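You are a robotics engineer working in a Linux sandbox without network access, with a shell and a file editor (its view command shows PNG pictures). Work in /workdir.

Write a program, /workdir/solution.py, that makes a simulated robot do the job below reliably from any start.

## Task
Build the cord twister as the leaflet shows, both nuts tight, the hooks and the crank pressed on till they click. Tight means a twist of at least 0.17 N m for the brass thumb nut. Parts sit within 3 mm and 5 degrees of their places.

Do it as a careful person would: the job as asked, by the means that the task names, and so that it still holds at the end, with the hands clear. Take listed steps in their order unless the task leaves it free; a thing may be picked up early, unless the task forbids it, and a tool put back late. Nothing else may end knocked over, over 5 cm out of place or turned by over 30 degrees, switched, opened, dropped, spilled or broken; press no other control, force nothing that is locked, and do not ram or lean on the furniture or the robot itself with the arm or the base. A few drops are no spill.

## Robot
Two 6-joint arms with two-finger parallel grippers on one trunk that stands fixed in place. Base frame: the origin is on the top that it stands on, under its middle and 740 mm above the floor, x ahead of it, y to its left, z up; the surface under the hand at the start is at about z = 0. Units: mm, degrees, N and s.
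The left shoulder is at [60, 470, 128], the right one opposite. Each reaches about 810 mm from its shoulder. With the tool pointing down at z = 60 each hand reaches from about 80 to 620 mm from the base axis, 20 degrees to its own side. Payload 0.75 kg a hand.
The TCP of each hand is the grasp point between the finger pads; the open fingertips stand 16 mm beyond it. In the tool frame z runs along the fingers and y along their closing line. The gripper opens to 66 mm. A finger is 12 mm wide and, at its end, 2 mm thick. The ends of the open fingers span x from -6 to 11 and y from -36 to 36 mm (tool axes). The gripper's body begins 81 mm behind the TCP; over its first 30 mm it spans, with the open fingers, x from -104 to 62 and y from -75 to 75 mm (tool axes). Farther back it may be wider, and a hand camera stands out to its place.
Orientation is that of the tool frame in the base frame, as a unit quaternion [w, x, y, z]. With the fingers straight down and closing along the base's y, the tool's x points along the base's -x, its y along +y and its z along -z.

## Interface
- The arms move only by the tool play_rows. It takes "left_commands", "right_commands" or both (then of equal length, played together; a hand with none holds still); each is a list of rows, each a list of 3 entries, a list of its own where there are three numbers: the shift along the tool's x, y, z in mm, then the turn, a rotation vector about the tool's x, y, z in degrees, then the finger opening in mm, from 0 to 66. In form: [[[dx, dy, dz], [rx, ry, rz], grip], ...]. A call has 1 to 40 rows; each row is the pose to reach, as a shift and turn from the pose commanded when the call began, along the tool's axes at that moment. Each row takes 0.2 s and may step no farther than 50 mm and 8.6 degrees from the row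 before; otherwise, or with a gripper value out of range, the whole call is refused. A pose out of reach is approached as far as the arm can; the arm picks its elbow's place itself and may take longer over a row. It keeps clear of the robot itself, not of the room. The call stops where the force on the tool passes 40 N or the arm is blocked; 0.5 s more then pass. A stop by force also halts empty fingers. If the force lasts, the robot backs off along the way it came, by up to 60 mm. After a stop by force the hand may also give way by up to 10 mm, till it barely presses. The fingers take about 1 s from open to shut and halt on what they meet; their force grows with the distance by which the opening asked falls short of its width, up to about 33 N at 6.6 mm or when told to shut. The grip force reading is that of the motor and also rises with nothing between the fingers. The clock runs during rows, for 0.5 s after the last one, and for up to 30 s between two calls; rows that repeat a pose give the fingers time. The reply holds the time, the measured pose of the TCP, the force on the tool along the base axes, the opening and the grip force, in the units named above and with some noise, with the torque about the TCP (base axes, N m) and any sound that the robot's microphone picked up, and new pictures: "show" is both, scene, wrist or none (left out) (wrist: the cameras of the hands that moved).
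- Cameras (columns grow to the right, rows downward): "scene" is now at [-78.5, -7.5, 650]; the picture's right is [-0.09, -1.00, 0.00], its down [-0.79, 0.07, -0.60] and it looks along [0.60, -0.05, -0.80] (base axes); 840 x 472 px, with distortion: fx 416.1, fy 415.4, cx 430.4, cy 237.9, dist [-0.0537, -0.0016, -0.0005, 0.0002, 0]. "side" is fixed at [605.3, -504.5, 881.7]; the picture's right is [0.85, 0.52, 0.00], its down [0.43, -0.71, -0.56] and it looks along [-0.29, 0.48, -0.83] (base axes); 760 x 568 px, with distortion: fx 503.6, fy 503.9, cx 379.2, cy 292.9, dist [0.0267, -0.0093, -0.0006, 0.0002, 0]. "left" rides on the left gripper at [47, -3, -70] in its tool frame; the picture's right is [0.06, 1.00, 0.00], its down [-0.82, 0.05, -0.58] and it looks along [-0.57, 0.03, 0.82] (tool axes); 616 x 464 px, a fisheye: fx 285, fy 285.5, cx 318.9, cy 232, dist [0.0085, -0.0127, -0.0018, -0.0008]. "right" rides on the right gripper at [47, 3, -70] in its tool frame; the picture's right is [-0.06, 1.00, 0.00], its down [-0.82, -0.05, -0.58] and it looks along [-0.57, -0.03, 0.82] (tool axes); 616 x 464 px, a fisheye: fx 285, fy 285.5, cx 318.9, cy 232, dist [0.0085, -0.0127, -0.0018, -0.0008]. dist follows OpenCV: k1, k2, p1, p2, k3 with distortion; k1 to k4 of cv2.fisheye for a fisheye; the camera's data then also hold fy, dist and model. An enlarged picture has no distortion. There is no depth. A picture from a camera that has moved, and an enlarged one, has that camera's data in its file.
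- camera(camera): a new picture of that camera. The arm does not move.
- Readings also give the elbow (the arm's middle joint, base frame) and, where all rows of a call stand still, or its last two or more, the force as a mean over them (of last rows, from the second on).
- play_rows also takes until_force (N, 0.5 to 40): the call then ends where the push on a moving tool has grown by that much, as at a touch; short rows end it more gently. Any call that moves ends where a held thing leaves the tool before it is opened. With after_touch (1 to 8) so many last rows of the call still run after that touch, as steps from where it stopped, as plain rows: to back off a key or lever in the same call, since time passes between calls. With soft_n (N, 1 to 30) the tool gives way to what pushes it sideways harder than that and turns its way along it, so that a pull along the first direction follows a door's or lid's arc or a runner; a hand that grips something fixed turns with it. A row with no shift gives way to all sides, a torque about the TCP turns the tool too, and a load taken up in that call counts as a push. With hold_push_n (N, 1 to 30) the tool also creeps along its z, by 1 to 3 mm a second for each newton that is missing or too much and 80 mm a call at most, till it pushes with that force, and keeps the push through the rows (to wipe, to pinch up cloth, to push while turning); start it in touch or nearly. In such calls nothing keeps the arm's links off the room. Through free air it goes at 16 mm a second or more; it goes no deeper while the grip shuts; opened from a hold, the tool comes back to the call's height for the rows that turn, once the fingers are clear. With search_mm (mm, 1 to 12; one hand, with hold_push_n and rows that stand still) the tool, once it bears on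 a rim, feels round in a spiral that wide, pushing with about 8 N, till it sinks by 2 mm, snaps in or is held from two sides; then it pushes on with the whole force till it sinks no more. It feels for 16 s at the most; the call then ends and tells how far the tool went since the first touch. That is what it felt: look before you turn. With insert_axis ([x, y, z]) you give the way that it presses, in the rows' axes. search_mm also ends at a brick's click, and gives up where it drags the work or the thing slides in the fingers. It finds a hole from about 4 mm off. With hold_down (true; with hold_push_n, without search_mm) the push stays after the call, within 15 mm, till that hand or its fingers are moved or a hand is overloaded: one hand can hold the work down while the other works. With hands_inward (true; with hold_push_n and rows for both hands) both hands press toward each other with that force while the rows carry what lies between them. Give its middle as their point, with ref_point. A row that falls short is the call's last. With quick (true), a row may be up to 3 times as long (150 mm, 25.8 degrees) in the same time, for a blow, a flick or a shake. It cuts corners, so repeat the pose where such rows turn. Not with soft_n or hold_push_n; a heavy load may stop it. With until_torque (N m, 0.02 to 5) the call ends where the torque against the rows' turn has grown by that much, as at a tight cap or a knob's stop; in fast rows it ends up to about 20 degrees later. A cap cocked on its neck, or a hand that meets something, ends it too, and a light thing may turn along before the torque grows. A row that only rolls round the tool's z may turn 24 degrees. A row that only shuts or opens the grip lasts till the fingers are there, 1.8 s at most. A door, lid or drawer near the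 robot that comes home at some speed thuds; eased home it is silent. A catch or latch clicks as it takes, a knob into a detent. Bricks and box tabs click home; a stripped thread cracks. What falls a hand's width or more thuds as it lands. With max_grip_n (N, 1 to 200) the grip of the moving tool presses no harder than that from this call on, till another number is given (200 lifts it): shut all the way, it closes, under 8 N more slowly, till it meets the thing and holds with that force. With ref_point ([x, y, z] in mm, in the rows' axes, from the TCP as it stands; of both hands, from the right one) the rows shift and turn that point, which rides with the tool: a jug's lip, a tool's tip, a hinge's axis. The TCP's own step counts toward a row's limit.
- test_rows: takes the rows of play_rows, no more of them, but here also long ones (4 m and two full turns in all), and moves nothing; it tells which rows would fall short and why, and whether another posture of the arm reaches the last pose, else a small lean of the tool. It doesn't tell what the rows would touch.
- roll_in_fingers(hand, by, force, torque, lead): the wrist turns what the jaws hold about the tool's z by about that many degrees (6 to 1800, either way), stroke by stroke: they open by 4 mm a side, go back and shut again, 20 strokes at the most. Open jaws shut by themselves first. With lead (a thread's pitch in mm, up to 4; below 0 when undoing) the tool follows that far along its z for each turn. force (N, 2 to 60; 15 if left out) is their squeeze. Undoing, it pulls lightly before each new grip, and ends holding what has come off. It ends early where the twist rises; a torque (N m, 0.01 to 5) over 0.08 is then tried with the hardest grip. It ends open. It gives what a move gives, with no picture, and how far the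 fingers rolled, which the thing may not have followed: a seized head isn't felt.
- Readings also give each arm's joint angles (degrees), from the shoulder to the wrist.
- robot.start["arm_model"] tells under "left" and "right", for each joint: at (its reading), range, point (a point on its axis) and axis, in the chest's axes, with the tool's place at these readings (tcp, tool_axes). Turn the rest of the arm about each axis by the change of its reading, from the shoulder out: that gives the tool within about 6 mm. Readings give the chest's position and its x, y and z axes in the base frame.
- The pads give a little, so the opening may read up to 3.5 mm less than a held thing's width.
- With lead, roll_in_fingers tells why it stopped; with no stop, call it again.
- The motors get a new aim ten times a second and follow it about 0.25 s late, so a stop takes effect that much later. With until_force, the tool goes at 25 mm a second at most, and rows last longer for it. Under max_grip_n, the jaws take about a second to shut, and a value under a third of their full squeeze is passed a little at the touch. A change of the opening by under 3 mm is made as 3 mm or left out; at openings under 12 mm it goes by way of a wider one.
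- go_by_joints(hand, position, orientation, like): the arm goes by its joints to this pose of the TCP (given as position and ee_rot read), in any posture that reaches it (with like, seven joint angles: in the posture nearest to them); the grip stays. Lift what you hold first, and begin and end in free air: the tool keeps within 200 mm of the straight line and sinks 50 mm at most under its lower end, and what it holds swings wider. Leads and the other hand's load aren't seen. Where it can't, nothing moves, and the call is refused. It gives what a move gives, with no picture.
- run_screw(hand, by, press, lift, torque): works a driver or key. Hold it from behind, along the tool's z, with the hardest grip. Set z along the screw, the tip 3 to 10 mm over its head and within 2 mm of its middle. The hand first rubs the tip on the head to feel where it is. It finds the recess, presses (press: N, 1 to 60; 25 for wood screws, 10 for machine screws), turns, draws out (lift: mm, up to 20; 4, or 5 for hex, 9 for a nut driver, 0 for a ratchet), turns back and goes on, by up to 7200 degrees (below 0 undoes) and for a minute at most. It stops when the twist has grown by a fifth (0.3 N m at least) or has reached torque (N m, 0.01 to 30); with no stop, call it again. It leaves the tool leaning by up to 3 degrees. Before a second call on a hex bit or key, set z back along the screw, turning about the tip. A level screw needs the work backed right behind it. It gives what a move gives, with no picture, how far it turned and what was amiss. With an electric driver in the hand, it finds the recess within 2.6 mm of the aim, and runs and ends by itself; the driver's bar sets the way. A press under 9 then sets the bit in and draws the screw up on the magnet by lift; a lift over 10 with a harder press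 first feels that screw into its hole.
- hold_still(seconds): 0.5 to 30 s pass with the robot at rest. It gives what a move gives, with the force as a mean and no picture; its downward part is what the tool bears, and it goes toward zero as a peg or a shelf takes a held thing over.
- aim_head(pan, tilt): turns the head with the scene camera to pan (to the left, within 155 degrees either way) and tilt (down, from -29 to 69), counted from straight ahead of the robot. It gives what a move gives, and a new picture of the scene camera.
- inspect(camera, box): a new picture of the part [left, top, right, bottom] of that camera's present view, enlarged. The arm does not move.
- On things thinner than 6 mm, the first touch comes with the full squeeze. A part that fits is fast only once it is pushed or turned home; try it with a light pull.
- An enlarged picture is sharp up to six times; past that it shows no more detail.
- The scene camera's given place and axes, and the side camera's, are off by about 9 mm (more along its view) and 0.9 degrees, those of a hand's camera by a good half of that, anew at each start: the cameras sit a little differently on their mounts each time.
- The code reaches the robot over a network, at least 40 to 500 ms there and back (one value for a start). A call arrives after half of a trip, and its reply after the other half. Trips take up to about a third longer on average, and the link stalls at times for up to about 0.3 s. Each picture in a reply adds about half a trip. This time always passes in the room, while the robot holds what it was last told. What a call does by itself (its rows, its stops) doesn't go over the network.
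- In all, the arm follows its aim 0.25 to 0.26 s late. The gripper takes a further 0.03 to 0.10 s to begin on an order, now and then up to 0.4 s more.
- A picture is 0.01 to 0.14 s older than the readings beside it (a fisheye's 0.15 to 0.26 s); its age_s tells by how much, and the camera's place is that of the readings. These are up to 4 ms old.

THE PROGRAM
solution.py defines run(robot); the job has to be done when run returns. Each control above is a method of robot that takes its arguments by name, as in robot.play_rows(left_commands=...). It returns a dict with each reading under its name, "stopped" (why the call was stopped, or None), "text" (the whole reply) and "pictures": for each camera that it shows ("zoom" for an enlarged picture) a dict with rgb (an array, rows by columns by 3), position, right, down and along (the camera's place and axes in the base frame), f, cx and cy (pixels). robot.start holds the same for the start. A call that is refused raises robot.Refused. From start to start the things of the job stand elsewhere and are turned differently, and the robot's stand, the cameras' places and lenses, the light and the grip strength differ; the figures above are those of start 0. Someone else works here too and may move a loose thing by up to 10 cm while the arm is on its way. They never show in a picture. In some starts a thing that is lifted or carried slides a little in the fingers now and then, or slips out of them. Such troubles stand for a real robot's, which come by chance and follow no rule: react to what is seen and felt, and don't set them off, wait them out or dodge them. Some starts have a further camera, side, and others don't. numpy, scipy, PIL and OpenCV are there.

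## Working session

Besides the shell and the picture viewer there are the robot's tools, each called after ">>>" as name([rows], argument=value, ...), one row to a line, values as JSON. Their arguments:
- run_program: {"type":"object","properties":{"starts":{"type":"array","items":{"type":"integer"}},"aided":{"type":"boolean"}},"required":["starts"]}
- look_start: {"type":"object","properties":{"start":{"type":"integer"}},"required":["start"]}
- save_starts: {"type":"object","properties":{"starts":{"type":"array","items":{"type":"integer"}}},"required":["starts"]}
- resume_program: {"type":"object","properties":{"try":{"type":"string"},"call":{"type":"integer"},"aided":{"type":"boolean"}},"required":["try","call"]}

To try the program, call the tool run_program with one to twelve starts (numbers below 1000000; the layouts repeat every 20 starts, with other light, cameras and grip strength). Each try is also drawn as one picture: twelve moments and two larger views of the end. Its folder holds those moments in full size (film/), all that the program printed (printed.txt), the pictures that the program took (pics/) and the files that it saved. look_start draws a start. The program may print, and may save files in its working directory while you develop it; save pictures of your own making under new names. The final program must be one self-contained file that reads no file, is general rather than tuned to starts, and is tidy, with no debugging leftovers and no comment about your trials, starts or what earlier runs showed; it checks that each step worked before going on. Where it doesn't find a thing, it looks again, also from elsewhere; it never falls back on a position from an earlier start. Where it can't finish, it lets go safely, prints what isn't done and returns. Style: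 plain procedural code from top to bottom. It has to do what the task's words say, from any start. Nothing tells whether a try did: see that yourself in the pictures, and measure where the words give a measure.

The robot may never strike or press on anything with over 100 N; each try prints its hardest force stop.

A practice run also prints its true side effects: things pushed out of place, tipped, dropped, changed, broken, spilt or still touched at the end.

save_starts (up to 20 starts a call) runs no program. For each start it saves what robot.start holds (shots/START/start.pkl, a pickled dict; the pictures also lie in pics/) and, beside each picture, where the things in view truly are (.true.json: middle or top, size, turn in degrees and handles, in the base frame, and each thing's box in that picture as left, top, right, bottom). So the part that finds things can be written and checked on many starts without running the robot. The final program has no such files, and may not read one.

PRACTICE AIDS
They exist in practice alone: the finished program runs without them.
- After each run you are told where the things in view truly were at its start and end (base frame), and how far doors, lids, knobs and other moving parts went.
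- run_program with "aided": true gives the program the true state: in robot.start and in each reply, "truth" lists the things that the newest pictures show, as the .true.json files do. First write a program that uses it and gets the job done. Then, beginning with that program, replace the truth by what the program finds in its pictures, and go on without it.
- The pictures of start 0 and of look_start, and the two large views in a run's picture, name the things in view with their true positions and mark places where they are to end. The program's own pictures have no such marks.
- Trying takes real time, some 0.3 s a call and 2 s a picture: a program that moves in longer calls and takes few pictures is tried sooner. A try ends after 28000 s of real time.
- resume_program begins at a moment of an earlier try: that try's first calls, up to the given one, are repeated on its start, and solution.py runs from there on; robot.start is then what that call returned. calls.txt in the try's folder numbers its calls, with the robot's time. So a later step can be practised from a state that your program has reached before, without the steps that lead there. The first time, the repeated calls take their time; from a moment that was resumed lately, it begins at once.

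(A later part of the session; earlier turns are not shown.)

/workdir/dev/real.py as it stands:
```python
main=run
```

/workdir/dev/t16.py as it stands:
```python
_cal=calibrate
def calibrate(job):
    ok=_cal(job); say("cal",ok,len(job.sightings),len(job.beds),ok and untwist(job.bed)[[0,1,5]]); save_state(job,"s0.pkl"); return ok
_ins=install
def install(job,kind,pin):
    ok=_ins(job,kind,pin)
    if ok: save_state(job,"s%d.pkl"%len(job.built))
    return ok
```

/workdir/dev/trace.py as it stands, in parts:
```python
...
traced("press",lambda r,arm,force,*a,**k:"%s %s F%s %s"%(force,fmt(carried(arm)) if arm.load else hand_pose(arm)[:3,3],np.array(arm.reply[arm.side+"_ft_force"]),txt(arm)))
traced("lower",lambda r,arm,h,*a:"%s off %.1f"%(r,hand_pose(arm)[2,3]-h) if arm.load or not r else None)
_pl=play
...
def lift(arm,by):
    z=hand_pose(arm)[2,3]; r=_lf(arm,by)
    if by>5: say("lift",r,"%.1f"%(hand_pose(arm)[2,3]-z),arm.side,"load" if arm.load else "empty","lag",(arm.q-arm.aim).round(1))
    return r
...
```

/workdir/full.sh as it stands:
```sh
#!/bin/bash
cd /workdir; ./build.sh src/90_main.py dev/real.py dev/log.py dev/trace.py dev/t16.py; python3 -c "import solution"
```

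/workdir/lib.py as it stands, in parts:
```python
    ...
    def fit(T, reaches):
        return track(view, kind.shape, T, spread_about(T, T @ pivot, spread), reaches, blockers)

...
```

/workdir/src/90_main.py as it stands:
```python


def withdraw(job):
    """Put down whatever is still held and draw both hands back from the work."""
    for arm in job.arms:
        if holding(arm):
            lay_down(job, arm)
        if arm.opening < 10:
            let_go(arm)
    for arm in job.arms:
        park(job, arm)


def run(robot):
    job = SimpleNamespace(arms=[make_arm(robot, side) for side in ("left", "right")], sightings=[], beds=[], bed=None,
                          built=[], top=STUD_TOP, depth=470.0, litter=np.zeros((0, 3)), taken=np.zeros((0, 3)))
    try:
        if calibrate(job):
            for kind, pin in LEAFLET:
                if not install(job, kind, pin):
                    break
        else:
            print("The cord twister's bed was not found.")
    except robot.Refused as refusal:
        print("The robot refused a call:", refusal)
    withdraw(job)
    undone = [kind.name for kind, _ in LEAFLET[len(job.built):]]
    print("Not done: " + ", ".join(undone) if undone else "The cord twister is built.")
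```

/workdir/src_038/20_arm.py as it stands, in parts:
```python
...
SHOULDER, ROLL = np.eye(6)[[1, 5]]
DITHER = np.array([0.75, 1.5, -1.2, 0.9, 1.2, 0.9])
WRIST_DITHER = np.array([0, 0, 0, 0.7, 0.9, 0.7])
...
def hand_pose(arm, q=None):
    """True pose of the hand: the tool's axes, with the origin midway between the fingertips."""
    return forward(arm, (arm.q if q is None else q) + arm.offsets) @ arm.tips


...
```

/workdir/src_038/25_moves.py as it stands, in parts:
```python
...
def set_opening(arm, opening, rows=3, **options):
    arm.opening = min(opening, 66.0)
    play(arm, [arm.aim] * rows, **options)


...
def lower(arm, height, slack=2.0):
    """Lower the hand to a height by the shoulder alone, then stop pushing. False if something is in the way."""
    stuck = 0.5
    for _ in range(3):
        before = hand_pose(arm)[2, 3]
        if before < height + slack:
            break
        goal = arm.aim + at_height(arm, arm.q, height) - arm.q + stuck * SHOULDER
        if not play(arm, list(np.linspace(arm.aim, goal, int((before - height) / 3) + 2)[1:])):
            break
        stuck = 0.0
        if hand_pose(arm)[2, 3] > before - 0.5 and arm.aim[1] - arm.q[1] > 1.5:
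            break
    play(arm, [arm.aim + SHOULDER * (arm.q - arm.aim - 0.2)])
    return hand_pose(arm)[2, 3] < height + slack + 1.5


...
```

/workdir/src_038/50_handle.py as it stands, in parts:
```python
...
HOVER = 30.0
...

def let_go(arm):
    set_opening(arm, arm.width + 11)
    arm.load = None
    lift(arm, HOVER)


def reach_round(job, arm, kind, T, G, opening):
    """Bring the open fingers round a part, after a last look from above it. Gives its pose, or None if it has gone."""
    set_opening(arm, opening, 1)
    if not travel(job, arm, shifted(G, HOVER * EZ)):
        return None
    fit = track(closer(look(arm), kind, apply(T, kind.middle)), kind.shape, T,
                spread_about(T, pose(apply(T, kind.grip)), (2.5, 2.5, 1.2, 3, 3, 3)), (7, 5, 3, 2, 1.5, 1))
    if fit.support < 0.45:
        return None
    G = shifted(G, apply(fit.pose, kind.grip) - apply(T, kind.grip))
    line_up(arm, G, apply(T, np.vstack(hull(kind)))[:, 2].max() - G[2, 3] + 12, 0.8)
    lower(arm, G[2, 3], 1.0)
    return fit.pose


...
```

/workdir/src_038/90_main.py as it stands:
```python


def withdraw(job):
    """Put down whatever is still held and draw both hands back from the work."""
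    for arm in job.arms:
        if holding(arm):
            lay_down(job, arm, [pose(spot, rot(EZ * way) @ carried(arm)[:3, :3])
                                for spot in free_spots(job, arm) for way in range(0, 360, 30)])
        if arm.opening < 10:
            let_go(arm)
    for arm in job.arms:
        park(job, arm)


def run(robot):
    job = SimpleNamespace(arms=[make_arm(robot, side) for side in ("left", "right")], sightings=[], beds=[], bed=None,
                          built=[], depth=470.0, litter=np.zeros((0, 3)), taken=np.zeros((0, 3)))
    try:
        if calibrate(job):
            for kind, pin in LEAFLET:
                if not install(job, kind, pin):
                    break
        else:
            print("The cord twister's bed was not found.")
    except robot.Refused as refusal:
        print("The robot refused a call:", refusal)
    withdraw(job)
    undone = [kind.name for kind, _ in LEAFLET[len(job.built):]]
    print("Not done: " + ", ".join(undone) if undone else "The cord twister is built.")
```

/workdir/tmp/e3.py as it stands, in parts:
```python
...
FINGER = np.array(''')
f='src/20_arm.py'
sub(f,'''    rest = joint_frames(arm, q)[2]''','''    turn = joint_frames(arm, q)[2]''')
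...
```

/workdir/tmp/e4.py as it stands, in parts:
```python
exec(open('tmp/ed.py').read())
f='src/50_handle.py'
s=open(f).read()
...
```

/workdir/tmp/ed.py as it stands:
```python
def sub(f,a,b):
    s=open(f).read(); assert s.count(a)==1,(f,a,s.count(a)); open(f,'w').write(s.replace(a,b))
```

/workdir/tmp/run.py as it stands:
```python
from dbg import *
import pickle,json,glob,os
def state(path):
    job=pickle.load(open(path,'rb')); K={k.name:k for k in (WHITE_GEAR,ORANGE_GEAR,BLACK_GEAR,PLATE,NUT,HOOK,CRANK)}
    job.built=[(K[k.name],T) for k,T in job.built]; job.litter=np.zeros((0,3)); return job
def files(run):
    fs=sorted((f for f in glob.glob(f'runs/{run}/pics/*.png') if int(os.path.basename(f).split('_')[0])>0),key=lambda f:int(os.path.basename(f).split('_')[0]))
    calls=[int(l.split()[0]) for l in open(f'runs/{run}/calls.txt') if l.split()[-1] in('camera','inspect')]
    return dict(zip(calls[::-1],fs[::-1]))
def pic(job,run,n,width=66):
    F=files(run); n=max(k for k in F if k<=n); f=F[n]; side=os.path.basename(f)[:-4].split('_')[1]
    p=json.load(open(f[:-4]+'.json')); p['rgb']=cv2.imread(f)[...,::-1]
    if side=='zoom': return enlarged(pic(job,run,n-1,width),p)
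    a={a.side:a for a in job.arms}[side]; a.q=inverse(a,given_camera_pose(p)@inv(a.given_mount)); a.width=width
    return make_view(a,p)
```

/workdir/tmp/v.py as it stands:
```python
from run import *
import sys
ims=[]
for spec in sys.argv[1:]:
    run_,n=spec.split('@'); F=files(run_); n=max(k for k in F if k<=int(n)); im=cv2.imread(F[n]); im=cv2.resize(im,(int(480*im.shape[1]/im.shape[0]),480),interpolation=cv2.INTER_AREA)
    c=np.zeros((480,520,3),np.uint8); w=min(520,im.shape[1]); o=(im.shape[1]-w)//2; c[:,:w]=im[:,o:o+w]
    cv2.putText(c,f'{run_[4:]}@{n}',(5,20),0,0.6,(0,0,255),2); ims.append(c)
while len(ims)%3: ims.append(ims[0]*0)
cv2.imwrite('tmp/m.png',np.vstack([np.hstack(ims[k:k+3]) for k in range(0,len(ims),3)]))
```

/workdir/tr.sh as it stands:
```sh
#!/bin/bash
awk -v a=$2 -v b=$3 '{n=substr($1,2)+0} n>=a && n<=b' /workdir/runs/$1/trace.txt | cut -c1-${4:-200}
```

```bash
cd /workdir
python3 - <<'EOF'
import glob,re,numpy as np
L={'load':[],'empty':[]}
for f in sorted(glob.glob('runs/044_*/trace.txt')):
    out=[];free=[];ax=[];lean='';wr=[]
    for l in open(f):
        m=re.search(r' lift (\w+) (\S+) (\w+) (\w+)',l)
        if m: L[m.group(4)].append(float(m.group(2)))
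        m=re.search(r'from_the_top (\w+) lean (\d+)',l)
        if m: lean=m.group(1)[0]+m.group(2)
        m=re.search(r'roll True .* tq (\S+) ax (\S+)',l)
        if m: free.append(float(m.group(1))); ax.append(float(m.group(2)))
        m=re.search(r'wrench (\w+) (\[.*?\])',l)
        if m: wr.append((m.group(1)[0],eval(m.group(2))))
        if 'tighten ====' in l:
            out.append('%s z %.3f±%.3f ax %.3f±%.3f last %s'%(lean,np.mean(free),np.std(free),np.mean(ax),np.std(ax),' | '.join(' '.join('%.0f'%(100*x) for x in w[1][-3:]) for w in wr[-2:]))); free=[];wr=[];ax=[]
    print(f.split('/')[1],' ;; '.join(out))
for k,v in L.items(): print(k,len(v),np.percentile(v,[0,2,10,50,90,100]))
EOF
./tr.sh 044_start95 895 1010 200
```

```text
044_start1378 l0 z 0.029±0.021 ax 0.028±0.019 last 20 20 29 | 13 18 27 ;; l0 z 0.041±0.017 ax 0.035±0.016 last 16 28 | 8 15 27
044_start80 l0 z 0.047±0.018 ax 0.047±0.014 last 10 23 30 | 25 25 23 ;; r0 z 0.041±0.011 ax 0.041±0.012 last 12 28 | 14 23 30
044_start83 l0 z 0.007±0.020 ax 0.006±0.016 last 12 31 | 19 21 29 ;; r0 z 0.050±0.013 ax 0.049±0.011 last 16 25 37 | 21 23 32
044_start85 r0 z 0.031±0.028 ax 0.033±0.029 last 10 21 34 | 21 28 ;; l0 z 0.036±0.031 ax 0.032±0.033 last 8 28 | 22 12 30
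044_start87 r0 z 0.061±0.032 ax 0.052±0.028 last 21 22 31 | 12 18 33 ;; r0 z 0.033±0.019 ax 0.027±0.017 last 18 25 34 | 17 21 30
044_start89 r0 z 0.028±0.042 ax 0.028±0.041 last 7 25 28 | 25 33 ;; l0 z 0.026±0.018 ax 0.024±0.014 last 24 23 29 | 26 33
044_start92 l0 z 0.040±0.027 ax 0.039±0.027 last 23 24 28 | 24 26 30 ;; l0 z 0.027±0.026 ax 0.028±0.020 last 15 26 28 | 23 33
044_start95 r0 z 0.030±0.026 ax 0.032±0.026 last 24 20 36 | 17 22 32 ;; l0 z 0.057±0.019 ax 0.054±0.017 last 18 30 | 28
044_start97 r0 z 0.076±0.026 ax 0.074±0.024 last 21 23 31 | 19 20 31 ;; r0 z 0.051±0.024 ax 0.052±0.015 last 24 26 33 | 26 33
044_start98 l0 z 0.025±0.045 ax 0.031±0.042 last 20 33 | 25 33 ;; l0 z 0.033±0.046 ax 0.026±0.039 last 23 24 30 | 16 27 29
load 166 [10.   12.11 18.25 23.3  25.4  29.1 ]
empty 221 [ 2.7   3.84  6.2  13.9  21.9  31.4 ]
[896 2006]     >> lag right [57. 46. 41.  1. 91. -0.] [ 0.1  3.   1.5 -0.2 -1.2 -0.2]
[897 2008]  fit_part hook s0.90 n156 [362.3  -2.   41.4] t0 h-5 | err [ 3.4 -2.   0.7] true t0 y82.0
[897 2008] press_home ==== True
[897 2008] STATE s12.pkl at call 897
[900 2012]      >> lag right [34. -8. 93.  1. 97. 34.] [ 0.6  1.9  1.6 -0.4 -1.8  0.1]
[904 2022]   fit_part crank s0.72 n96 [ 251.6 -240.7   12.7] t88 h21 | err [ 4.3 -0.4 -1.2] true t89 y111.0
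[904 2022]  find crank [ 251.7 -240.7   12.9] t90 h22
[904 2022]  plan_way 18.6 right yaw22 pitch45 q[  43.   37.   88.   16.   99. -162.]
[909 2032]       >> lag right [  43.   36.   86.   16.  102. -161.] [ 0.2  2.3 -0.4 -0.1 -0.7  0.2]
[912 2041]    !! MOVED parts board [3. 1. 0.]
[918 2053]    lower False off 14.0
[918 2053]   reach_round s0.66 n52 moved [ 0.1 -1.3  1.1] grip-in-hand [ 6.3  1.6 10.8] F[7.6 5.6 8.2]
[919 2054]   !! MOVED parts board [-2.  2. -2.]
[921 2056]   lift True 24.6 right empty lag [-0.1  0.6  0.4 -0.1 -0.2 -0.3]
[921 2056]  pick False w11.0
[929 2073]   fit_part crank s0.78 n116 [ 253.8 -236.7   12.1] t88 h18 | err [ 3.5 -1.2 -1.7] true t89 y108.0
[929 2073]  find crank [ 253.9 -236.6   11.9] t90 h18
[932 2081]   free_spots [[200, -74], [298, -316]]
[932 2085]  plan_way HOLD19 28.7 right yaw-72 pitch-0 q[ 50.   6. 126.   1.  49. -58.] RELAY to [ 178.9 -112.5   11. ] t90 h18
[941 2099]        >> play_rows stopped in row 2 (right hand): the force on the tool passed its limit at 41 N (the readings are from after the stop); the commanded pose is now the measured one
[941 2099]        >> cut short right [ 50.   3. 126.   1.  50. -58.] [-0.2 -6.5 -0.6  0.   0.8 -0.3]
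[942 2100]    lower False off 17.3
[942 2100]   reach_round s0.86 n116 moved [-1.  -0.   1.9] grip-in-hand [ 2.6  6.5 12. ] F[1.3 2.1 1.1]
[945 2103]   lift True 23.4 right empty lag [ 0.   0.8  0.5 -0.1 -0.2  0. ]
[945 2103]  pick False w11.0
[953 2121]   fit_part crank s0.73 n105 [ 257.2 -236.    13.3] t87 h21 | err [ 3.7 -0.7 -0.5] true t89 y111.0
[953 2121]  find crank [ 257.4 -235.8   12.4] t90 h22
[956 2130]   free_spots [[200, -74], [296, -314]]
[960 2145]   free_spots [[276, 252], [336, 244], [272, 376], [198, 140], [396, 248], [164, 330]]
[960 2160]  plan_way HOLD16.6 30.5 right yaw202 pitch-20 q[ 44.  17. 112.   9.  71.  19.] RELAY to [ 224.9 -110.1   11.3] t90 h82
[969 2178]        >> play_rows stopped in row 5 (right hand): the force on the tool passed its limit at 40 N (the readings are from after the stop); the commanded pose is now the measured one
[969 2178]        >> cut short right [ 44.  15. 111.   9.  72.  18.] [-0.3 -4.3 -0.8  0.4  1.1 -0.9]
[970 2179]    lower False off 12.9
[970 2179]   reach_round s0.88 n68 moved [-0.6 -0.4  0.8] grip-in-hand [ 0.6 -2.4 10.8] F[2.6 2.2 2.9]
[973 2183]   lift True 23.0 right empty lag [-0.   0.9  0.6  0.2 -0.4 -0.2]
[973 2183]  pick False w11.0
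[980 2199]   fit_part crank s0.75 n108 [ 256.5 -233.1   12.6] t88 h22 | err [ 3.7 -0.6 -1.3] true t89 y112.0
[980 2199]  find crank [ 256.6 -233.    12.4] t90 h22
[983 2207]   free_spots [[200, -74], [298, -314]]
[987 2221]   free_spots [[276, 250], [336, 244], [272, 376], [198, 138], [402, 248], [280, 310]]
[987 2233]  plan_way 35.5 right yaw22 pitch38 q[  44.   33.   90.   14.   93. -162.]
[997 2254]     !! MOVED parts board [ 0. -3.  2.]
[999 2256]   reach_round s0.82 n88 moved [-0.8 -1.3  1.9] grip-in-hand [-0.   1.  -2.9] F[-0.9  0.3 -2.6]
[1001 2259]   lift True 23.7 right load lag [ 0.   0.7  0.6  0.  -0.3 -0.2]
[1001 2259]  pick True w13.2
[1006 2267]   load s0.83 n25 [-1.6  0.2 -4.2] turn [ 0.8  3.  -2.1] [304.7  31.9  88.4] t3 h76 | err [ 4.  -2.   5.1] true t2 y75.0
[1010 2280]   load s1.00 n26 [-1.9  0.3 -3.5] turn [-2.2 -1.7  1. ] [302.4  33.   57.2] t2 h74 | err [ 3.8 -2.5  5. ] true t5 y74.0
```

```bash
cd /workdir && python3 - <<'EOF'
import glob,re,numpy as np
np.set_printoptions(precision=1,suppress=True)
L={'load':[],'empty':[]}
for f in sorted(glob.glob('runs/044_*/trace.txt')):
    for l in open(f):
        m=re.search(r' lift (\w+) (\S+) (\w+) (\w+) lag \[(.*)\]',l)
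        if m: L[m.group(4)].append([float(m.group(2))]+[float(x) for x in m.group(5).split()])
for k,v in L.items(): print(k); print(np.percentile(v,[0,2,10,50,90,98,100],axis=0))
for f in sorted(glob.glob('runs/03[68]_*/trace.txt')+glob.glob('runs/044_*/trace.txt')):
    ls=open(f).read().split('\n')
    for i,l in enumerate(ls):
        if 'lower False' in l and 'reach_round' in ls[i+1]:
            nxt=[x for x in ls[i+2:i+8] if ' pick ' in x or ' press ' in x or 'centre_on' in x][:1]
            print(f.split('/')[1],l.split('lower')[1],'->',[x.split(']',1)[1].strip()[:28] for x in nxt])
EOF
./py tmp/v.py 044_start95@904 044_start95@910 044_start95@929 044_start95@938 044_start95@966 044_start95@993
```

```text
load
[[10.  -1.5 -0.2 -0.5 -0.5 -1.9 -2.4]
 [12.1 -0.3  0.3  0.1 -0.2 -0.8 -0.9]
 [18.2 -0.1  0.5  0.2 -0.1 -0.6 -0.5]
 [23.3  0.   0.8  0.5  0.1 -0.3  0. ]
 [25.4  0.1  1.1  0.8  0.4 -0.1  0.3]
 [26.5  0.1  1.6  1.1  0.7  0.1  0.6]
 [29.1  0.6  1.8  1.6  2.7  0.6  0.8]]
empty
[[ 2.7 -0.4 -0.6 -0.3 -1.2 -2.8 -1.8]
 [ 3.8 -0.3 -0.1 -0.1 -0.6 -2.  -1.5]
 [ 6.2 -0.1  0.7  0.3 -0.2 -1.6 -0.8]
 [13.9  0.   1.3  1.   0.  -0.9  0. ]
 [21.9  0.1  1.9  1.8  0.2 -0.2  0.3]
 [24.8  0.3  2.1  2.4  0.4  0.1  0.9]
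 [31.4  1.5  2.2  2.6  0.7  0.5  2.3]]
036_start61  False off 3.5 -> ['pick True w14.9']
036_start61  False off 2.9 -> ['pick True w13.2']
038_start70  False off 3.8 -> ['pick True w22.3']
038_start71  False off 6.0 -> ['pick False w30.2']
038_start73  False off 2.8 -> ['pick True w35.3']
038_start73  False off 2.6 -> ['press 10 [277.3  -9.1  63.1]']
038_start75  False off 4.0 -> ['press 10 [416.2   0.9  63.7]']
038_start75  False off 4.4 -> ['pick True w39.0']
038_start75  False off 2.7 -> ['pick True w13.1']
044_start1378  False off 7.4 -> ['pick True w12.5']
044_start80  False off 3.3 -> ['press 10 [387.2 -42.2  63.9]']
044_start92  False off 3.3 -> ['pick True w22.8']
044_start95  False off 14.0 -> ['pick False w11.0']
044_start95  False off 17.3 -> ['pick False w11.0']
044_start95  False off 12.9 -> ['pick False w11.0']
044_start97  False off 3.2 -> ['pick True w35.3']
044_start97  False off 4.3 -> ['pick True w35.5']
044_start98  False off 7.6 -> ['pick True w12.6']
```

View /workdir/tmp/m.png

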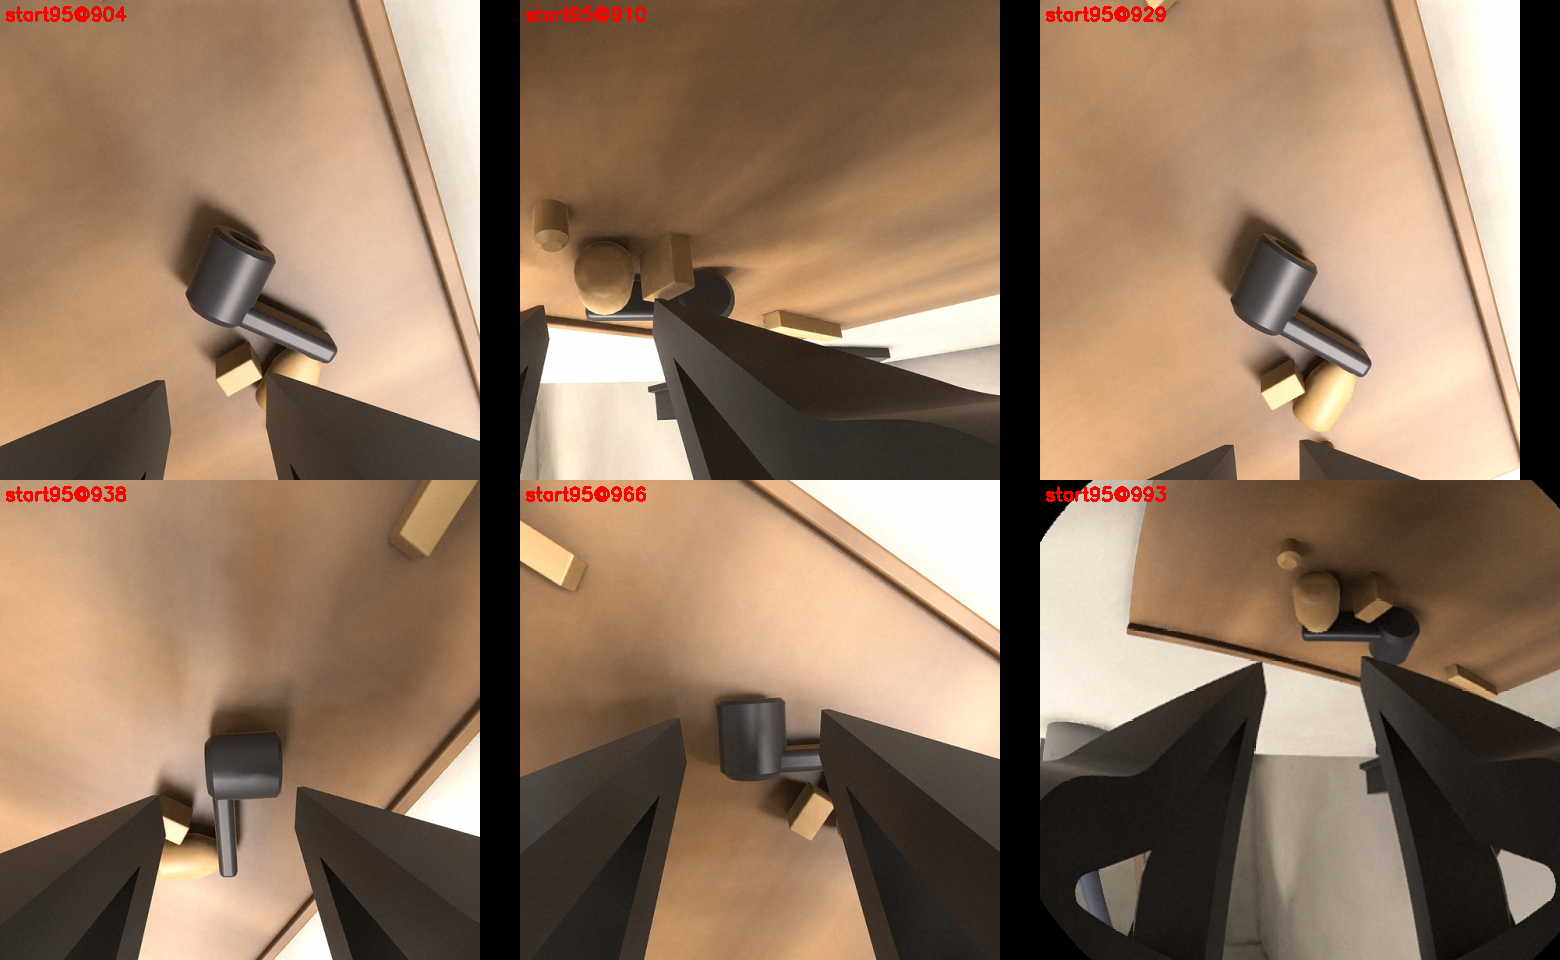

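```bash
cd /workdir && python3 - <<'EOF'
import glob,re,numpy as np,collections
np.set_printoptions(precision=1,suppress=True)
L=collections.defaultdict(list)
for f in sorted(glob.glob('runs/044_*/trace.txt')):
    prev=''
    for l in open(f):
        m=re.search(r' lift (\w+) (\S+) (\w+) (\w+) lag \[(.*)\]',l)
        if m and m.group(4)=='empty': L[prev].append([float(m.group(2))]+[float(x) for x in m.group(5).split()])
        w=l.split(']',1)[1].split()
        if w and w[0] not in('>>','!!'): prev=w[0]
for k,v in L.items(): print(k,len(v)); print(np.percentile(v,[0,10,50,90,100],axis=0))
EOF
grep -h "press 5\|press 16\|press 22" runs/044_start80/trace.txt | cut -c1-330 | head -8
```

```text
put_on 136
[[ 4.9 -0.4 -0.6 -0.3 -1.2 -2.2 -1. ]
 [ 8.9 -0.   0.6  0.3 -0.3 -1.5 -0.6]
 [13.6  0.   1.3  0.9  0.  -0.9  0. ]
 [20.  -0.   1.9  1.7  0.2 -0.2  0.3]
 [27.   1.5  2.2  2.6  0.7  0.5  2.3]]
wrench 20
[[15.7 -0.2 -0.4  0.1 -0.4 -0.8 -1.8]
 [16.6 -0.1  0.7  0.3 -0.1 -0.6 -1.6]
 [19.2 -0.   1.   0.5  0.  -0.2 -1.2]
 [22.1  0.1  1.2  0.8  0.1 -0.1 -0.8]
 [31.4  0.1  1.3  1.2  0.2  0.1 -0.7]]
press 61
[[ 2.7 -0.4  0.5  0.5 -0.3 -2.8 -0.4]
 [ 4.4 -0.2  0.9  0.9 -0.1 -1.7 -0.2]
 [ 8.3  0.   1.5  1.5  0.  -1.3  0. ]
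 [22.2  0.1  2.   2.1  0.2 -0.5  0.3]
 [23.8  0.2  2.2  2.6  0.3 -0.3  0.5]]
centre_on 1
[[21.8  0.   0.8 -0.  -0.  -0.   0.3]
 [21.8  0.   0.8 -0.  -0.  -0.   0.3]
 [21.8  0.   0.8 -0.  -0.  -0.   0.3]
 [21.8  0.   0.8 -0.  -0.  -0.   0.3]
 [21.8  0.   0.8 -0.  -0.  -0.   0.3]]
reach_round 3
[[23.  -0.1  0.6  0.4 -0.1 -0.4 -0.3]
 [23.1 -0.1  0.6  0.4 -0.1 -0.4 -0.3]
 [23.4  0.   0.8  0.5 -0.1 -0.2 -0.2]
 [24.4  0.   0.9  0.6  0.1 -0.2 -0. ]
 [24.6  0.   0.9  0.6  0.2 -0.2  0. ]]
[105 150]   press 5 [302.    2.1  26.8] t1 h20 F[ 1.2 -2.3  6.9] 
[106 155]   press 5 [301.8   2.4  17.5] t1 h20 F[ 1.6 -3.   2.8] 
[144 206]   press 5 [357.  -23.8  18.4] t1 h-11 F[  7.5 -12.3   8.6] 
[186 264]   press 5 [299.2  33.8  20. ] t2 h-25 F[-1.2  2.2  6.4] 
[225 327]   press 5 [276.7 -14.2  20.3] t1 h-26 F[-0.8  1.8  7.8] 
[266 394]   press 5 [328.8 -10.2  20.2] t0 h4 F[-0.7  3.1  8.3] 
[304 463]   press 5 [390.8 -40.6  29.1] t1 h-26 F[ 5.3 -8.2  7.7] 
[305 476]   press 5 [390.8 -40.8  20.2] t2 h-26 F[-7.2  9.8 -2. ] 
```

```bash
cd /workdir && rm -rf src_044 && cp -r src src_044 && python3 - <<'EOF'
exec(open('tmp/ed.py').read())
sub('src/50_handle.py','''def let_go(arm):
    set_opening(arm, arm.width + 11)
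    arm.load = None
    lift(arm, HOVER)
''','''def let_go(arm):
    """Open the fingers and lift them. A push leaves the aim deeper than reckoned: by any lag beyond the friction's."""
    set_opening(arm, arm.width + 11)
    arm.load = None
    lift(arm, HOVER)
    arm.aim = np.clip(arm.aim, arm.q - FRICTION_LAG, arm.q + FRICTION_LAG)
''')
sub('src/20_arm.py','''DITHER = np.array([0.75''','''FRICTION_LAG = np.array([0.5, 0.9, 0.7, 0.5, 0.6, 0.6])
DITHER = np.array([0.75''')
sub('src/25_moves.py','''        if hand_pose(arm)[2, 3] > before - 0.5 and arm.aim[1] - arm.q[1] > 1.5:
''','''        if arm.aim[1] - arm.q[1] > (1.5 if hand_pose(arm)[2, 3] > before - 0.5 else 2.4):
''')
sub('src/50_handle.py','''    """Bring the open fingers round a part, after a last look from above it. Gives its pose, or None if it has gone."""
''','''    """Bring the open fingers round a part, after a last look from above it.
    Gives its pose; None if it has gone or something is in the way."""
''')
sub('src/50_handle.py','''    lower(arm, G[2, 3], 1.0)
    return fit.pose
''','''    return fit.pose if lower(arm, G[2, 3], 1.0) < 10 else None
''')
sub('src/25_moves.py','''then stop pushing. False if something is in the way."""''','''then stop pushing. Gives by how much it stays above."""''')
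sub('src/25_moves.py','''    return hand_pose(arm)[2, 3] < height + slack + 1.5
''','''    return hand_pose(arm)[2, 3] - height
''')
sub('dev/trace.py','''lambda r,arm,h,*a:"%s off %.1f"%(r,hand_pose(arm)[2,3]-h) if arm.load or not r else None''','''lambda r,arm,h,*a:"%s off %.1f"%(r<2.5,r) if arm.load or r>2.5 else None''')
EOF
grep -n "lower(" src/*.py; awk 'length>120' src/*.py; ./full.sh; ./tr.sh 044_start97 640 720 170 | grep -v "centre_on\|roll \|lag" | head -50; grep -c RELAY runs/044_*/trace.txt
```

```text
src/25_moves.py:73:def lower(arm, height, slack=2.0):
src/50_handle.py:146:    return fit.pose if lower(arm, G[2, 3], 1.0) < 10 else None
src/50_handle.py:231:        lower(arm, H[2, 3] - 3)
src/50_handle.py:252:        lower(arm, (T @ inv(held))[2, 3] + 4)
[640 1220]   load s0.90 n493 [ 1.4 -0.  -0.9] turn [-0.5 -0.6  0.1] [278.7 -38.1  80.7] t1 h16 | err [-0.5  0.   1.8] true t1 y16.0
[643 1228]   load s0.94 n512 [ 1.3  0.  -0.9] turn [ 0.2 -0.3  0.1] [278.4 -39.2  54.1] t1 h16 | err [ 0.2 -0.1  1.1] true t1 y16.0
[647 1232]   lower True off -1.5
[648 1239]   press 5 [279.2 -39.5  37.6] t1 h17 F[0.1 0.  4.1] 
[649 1277]       >> play_rows the left tool went since the first touch: [-2.8, 0.8, -0.7]
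[649 1277]   press 5 [276.5 -39.4  31.6] t2 h18 F[ 11.  -18.    5.7] 
[649 1277]  put_on True
[654 1288]  fit_part cover plate s0.91 n230 [276.9 -38.5  32.8] t3 h17 | err [ 0.7 -0.2  1.8] true t0 y16.0
[654 1288] bring ==== cover plate [-0.9  1.1 32.8] t3 h0
[654 1288] STATE s7.pkl at call 654
[663 1311]   fit_part thumb nut s0.91 n268 [ 375.7 -316.3    6.3] t0 h-16 | err [-1.3 -0.3  0.3] true t0 y-91.0
[663 1311]  find thumb nut [ 375.7 -316.3    6.3] t0 h-16
[663 1312]  plan_way 2.5 right yaw260 pitch-0 q[ 27.  12. 116.  -2.  52. -50.]
[668 1325]   reach_round s0.00 n0 moved None grip-in-hand None F[ 1.6 -0.2  3.8]
[668 1325]  pick False w38.2
[675 1351]   fit_part thumb nut s0.90 n268 [ 339.  -388.2    6. ] t0 h36 | err [-2.  -0.2 -0. ] true t0 y-85.0
[675 1351]  find thumb nut [ 339.  -388.2    6. ] t0 h36
[675 1352]  plan_way 2.7 right yaw266 pitch-0 q[ 18.   3. 129.  -2.  48. -65.]
[686 1374]   reach_round s0.90 n305 moved [-0.1 -0.4  0.4] grip-in-hand [ 0.1 -0.  -6. ] F[ 3.1  3.  -3.6]
[688 1378]  pick True w22.5
[693 1391]   load s0.89 n182 [ 0.6  0.3 -6.4] turn [-0.1  0.4 14.5] [178.1 -72.9  81.1] t1 h17 | err [ 0.1 -0.8  2.1] true t2 y-88.0
[699 1411]   load s0.87 n175 [ 0.6  0.3 -6.2] turn [-0.2  0.  -0.3] [176.8 -68.2  61.3] t1 h18 | err [-0.2 -0.3  1.3] true t1 y-88.0
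[702 1417]   lower True off -0.4
[703 1423]   press 5 [175.9 -69.   44.8] t1 h18 F[-1.4 -4.8 11.7] 
[703 1423]  put_on True
[709 1434]  fit_part thumb nut s0.89 n273 [176.  -68.9  44. ] t1 h18 | err [-0.1  0.   1. ] true t0 y-87.0
[709 1434] bring ==== thumb nut [-105.9    0.2   44. ] t1 h2
[709 1435]  from_the_top right lean 0 [75. 19. 97. -2. 64.  3.]
[709 1435]  stroke_span (-55, 155)
[719 1451]  reach_round s0.90 n302 moved [ 0.5 -0.3  0.5] grip-in-hand [-2.6  1.2 -9.5] F[ 0.6 -1.  -1.4]
runs/044_start1378/trace.txt:2
runs/044_start80/trace.txt:1
runs/044_start83/trace.txt:1
runs/044_start85/trace.txt:4
runs/044_start87/trace.txt:2
runs/044_start89/trace.txt:3
runs/044_start92/trace.txt:1
runs/044_start95/trace.txt:2
runs/044_start97/trace.txt:5
runs/044_start98/trace.txt:2
```

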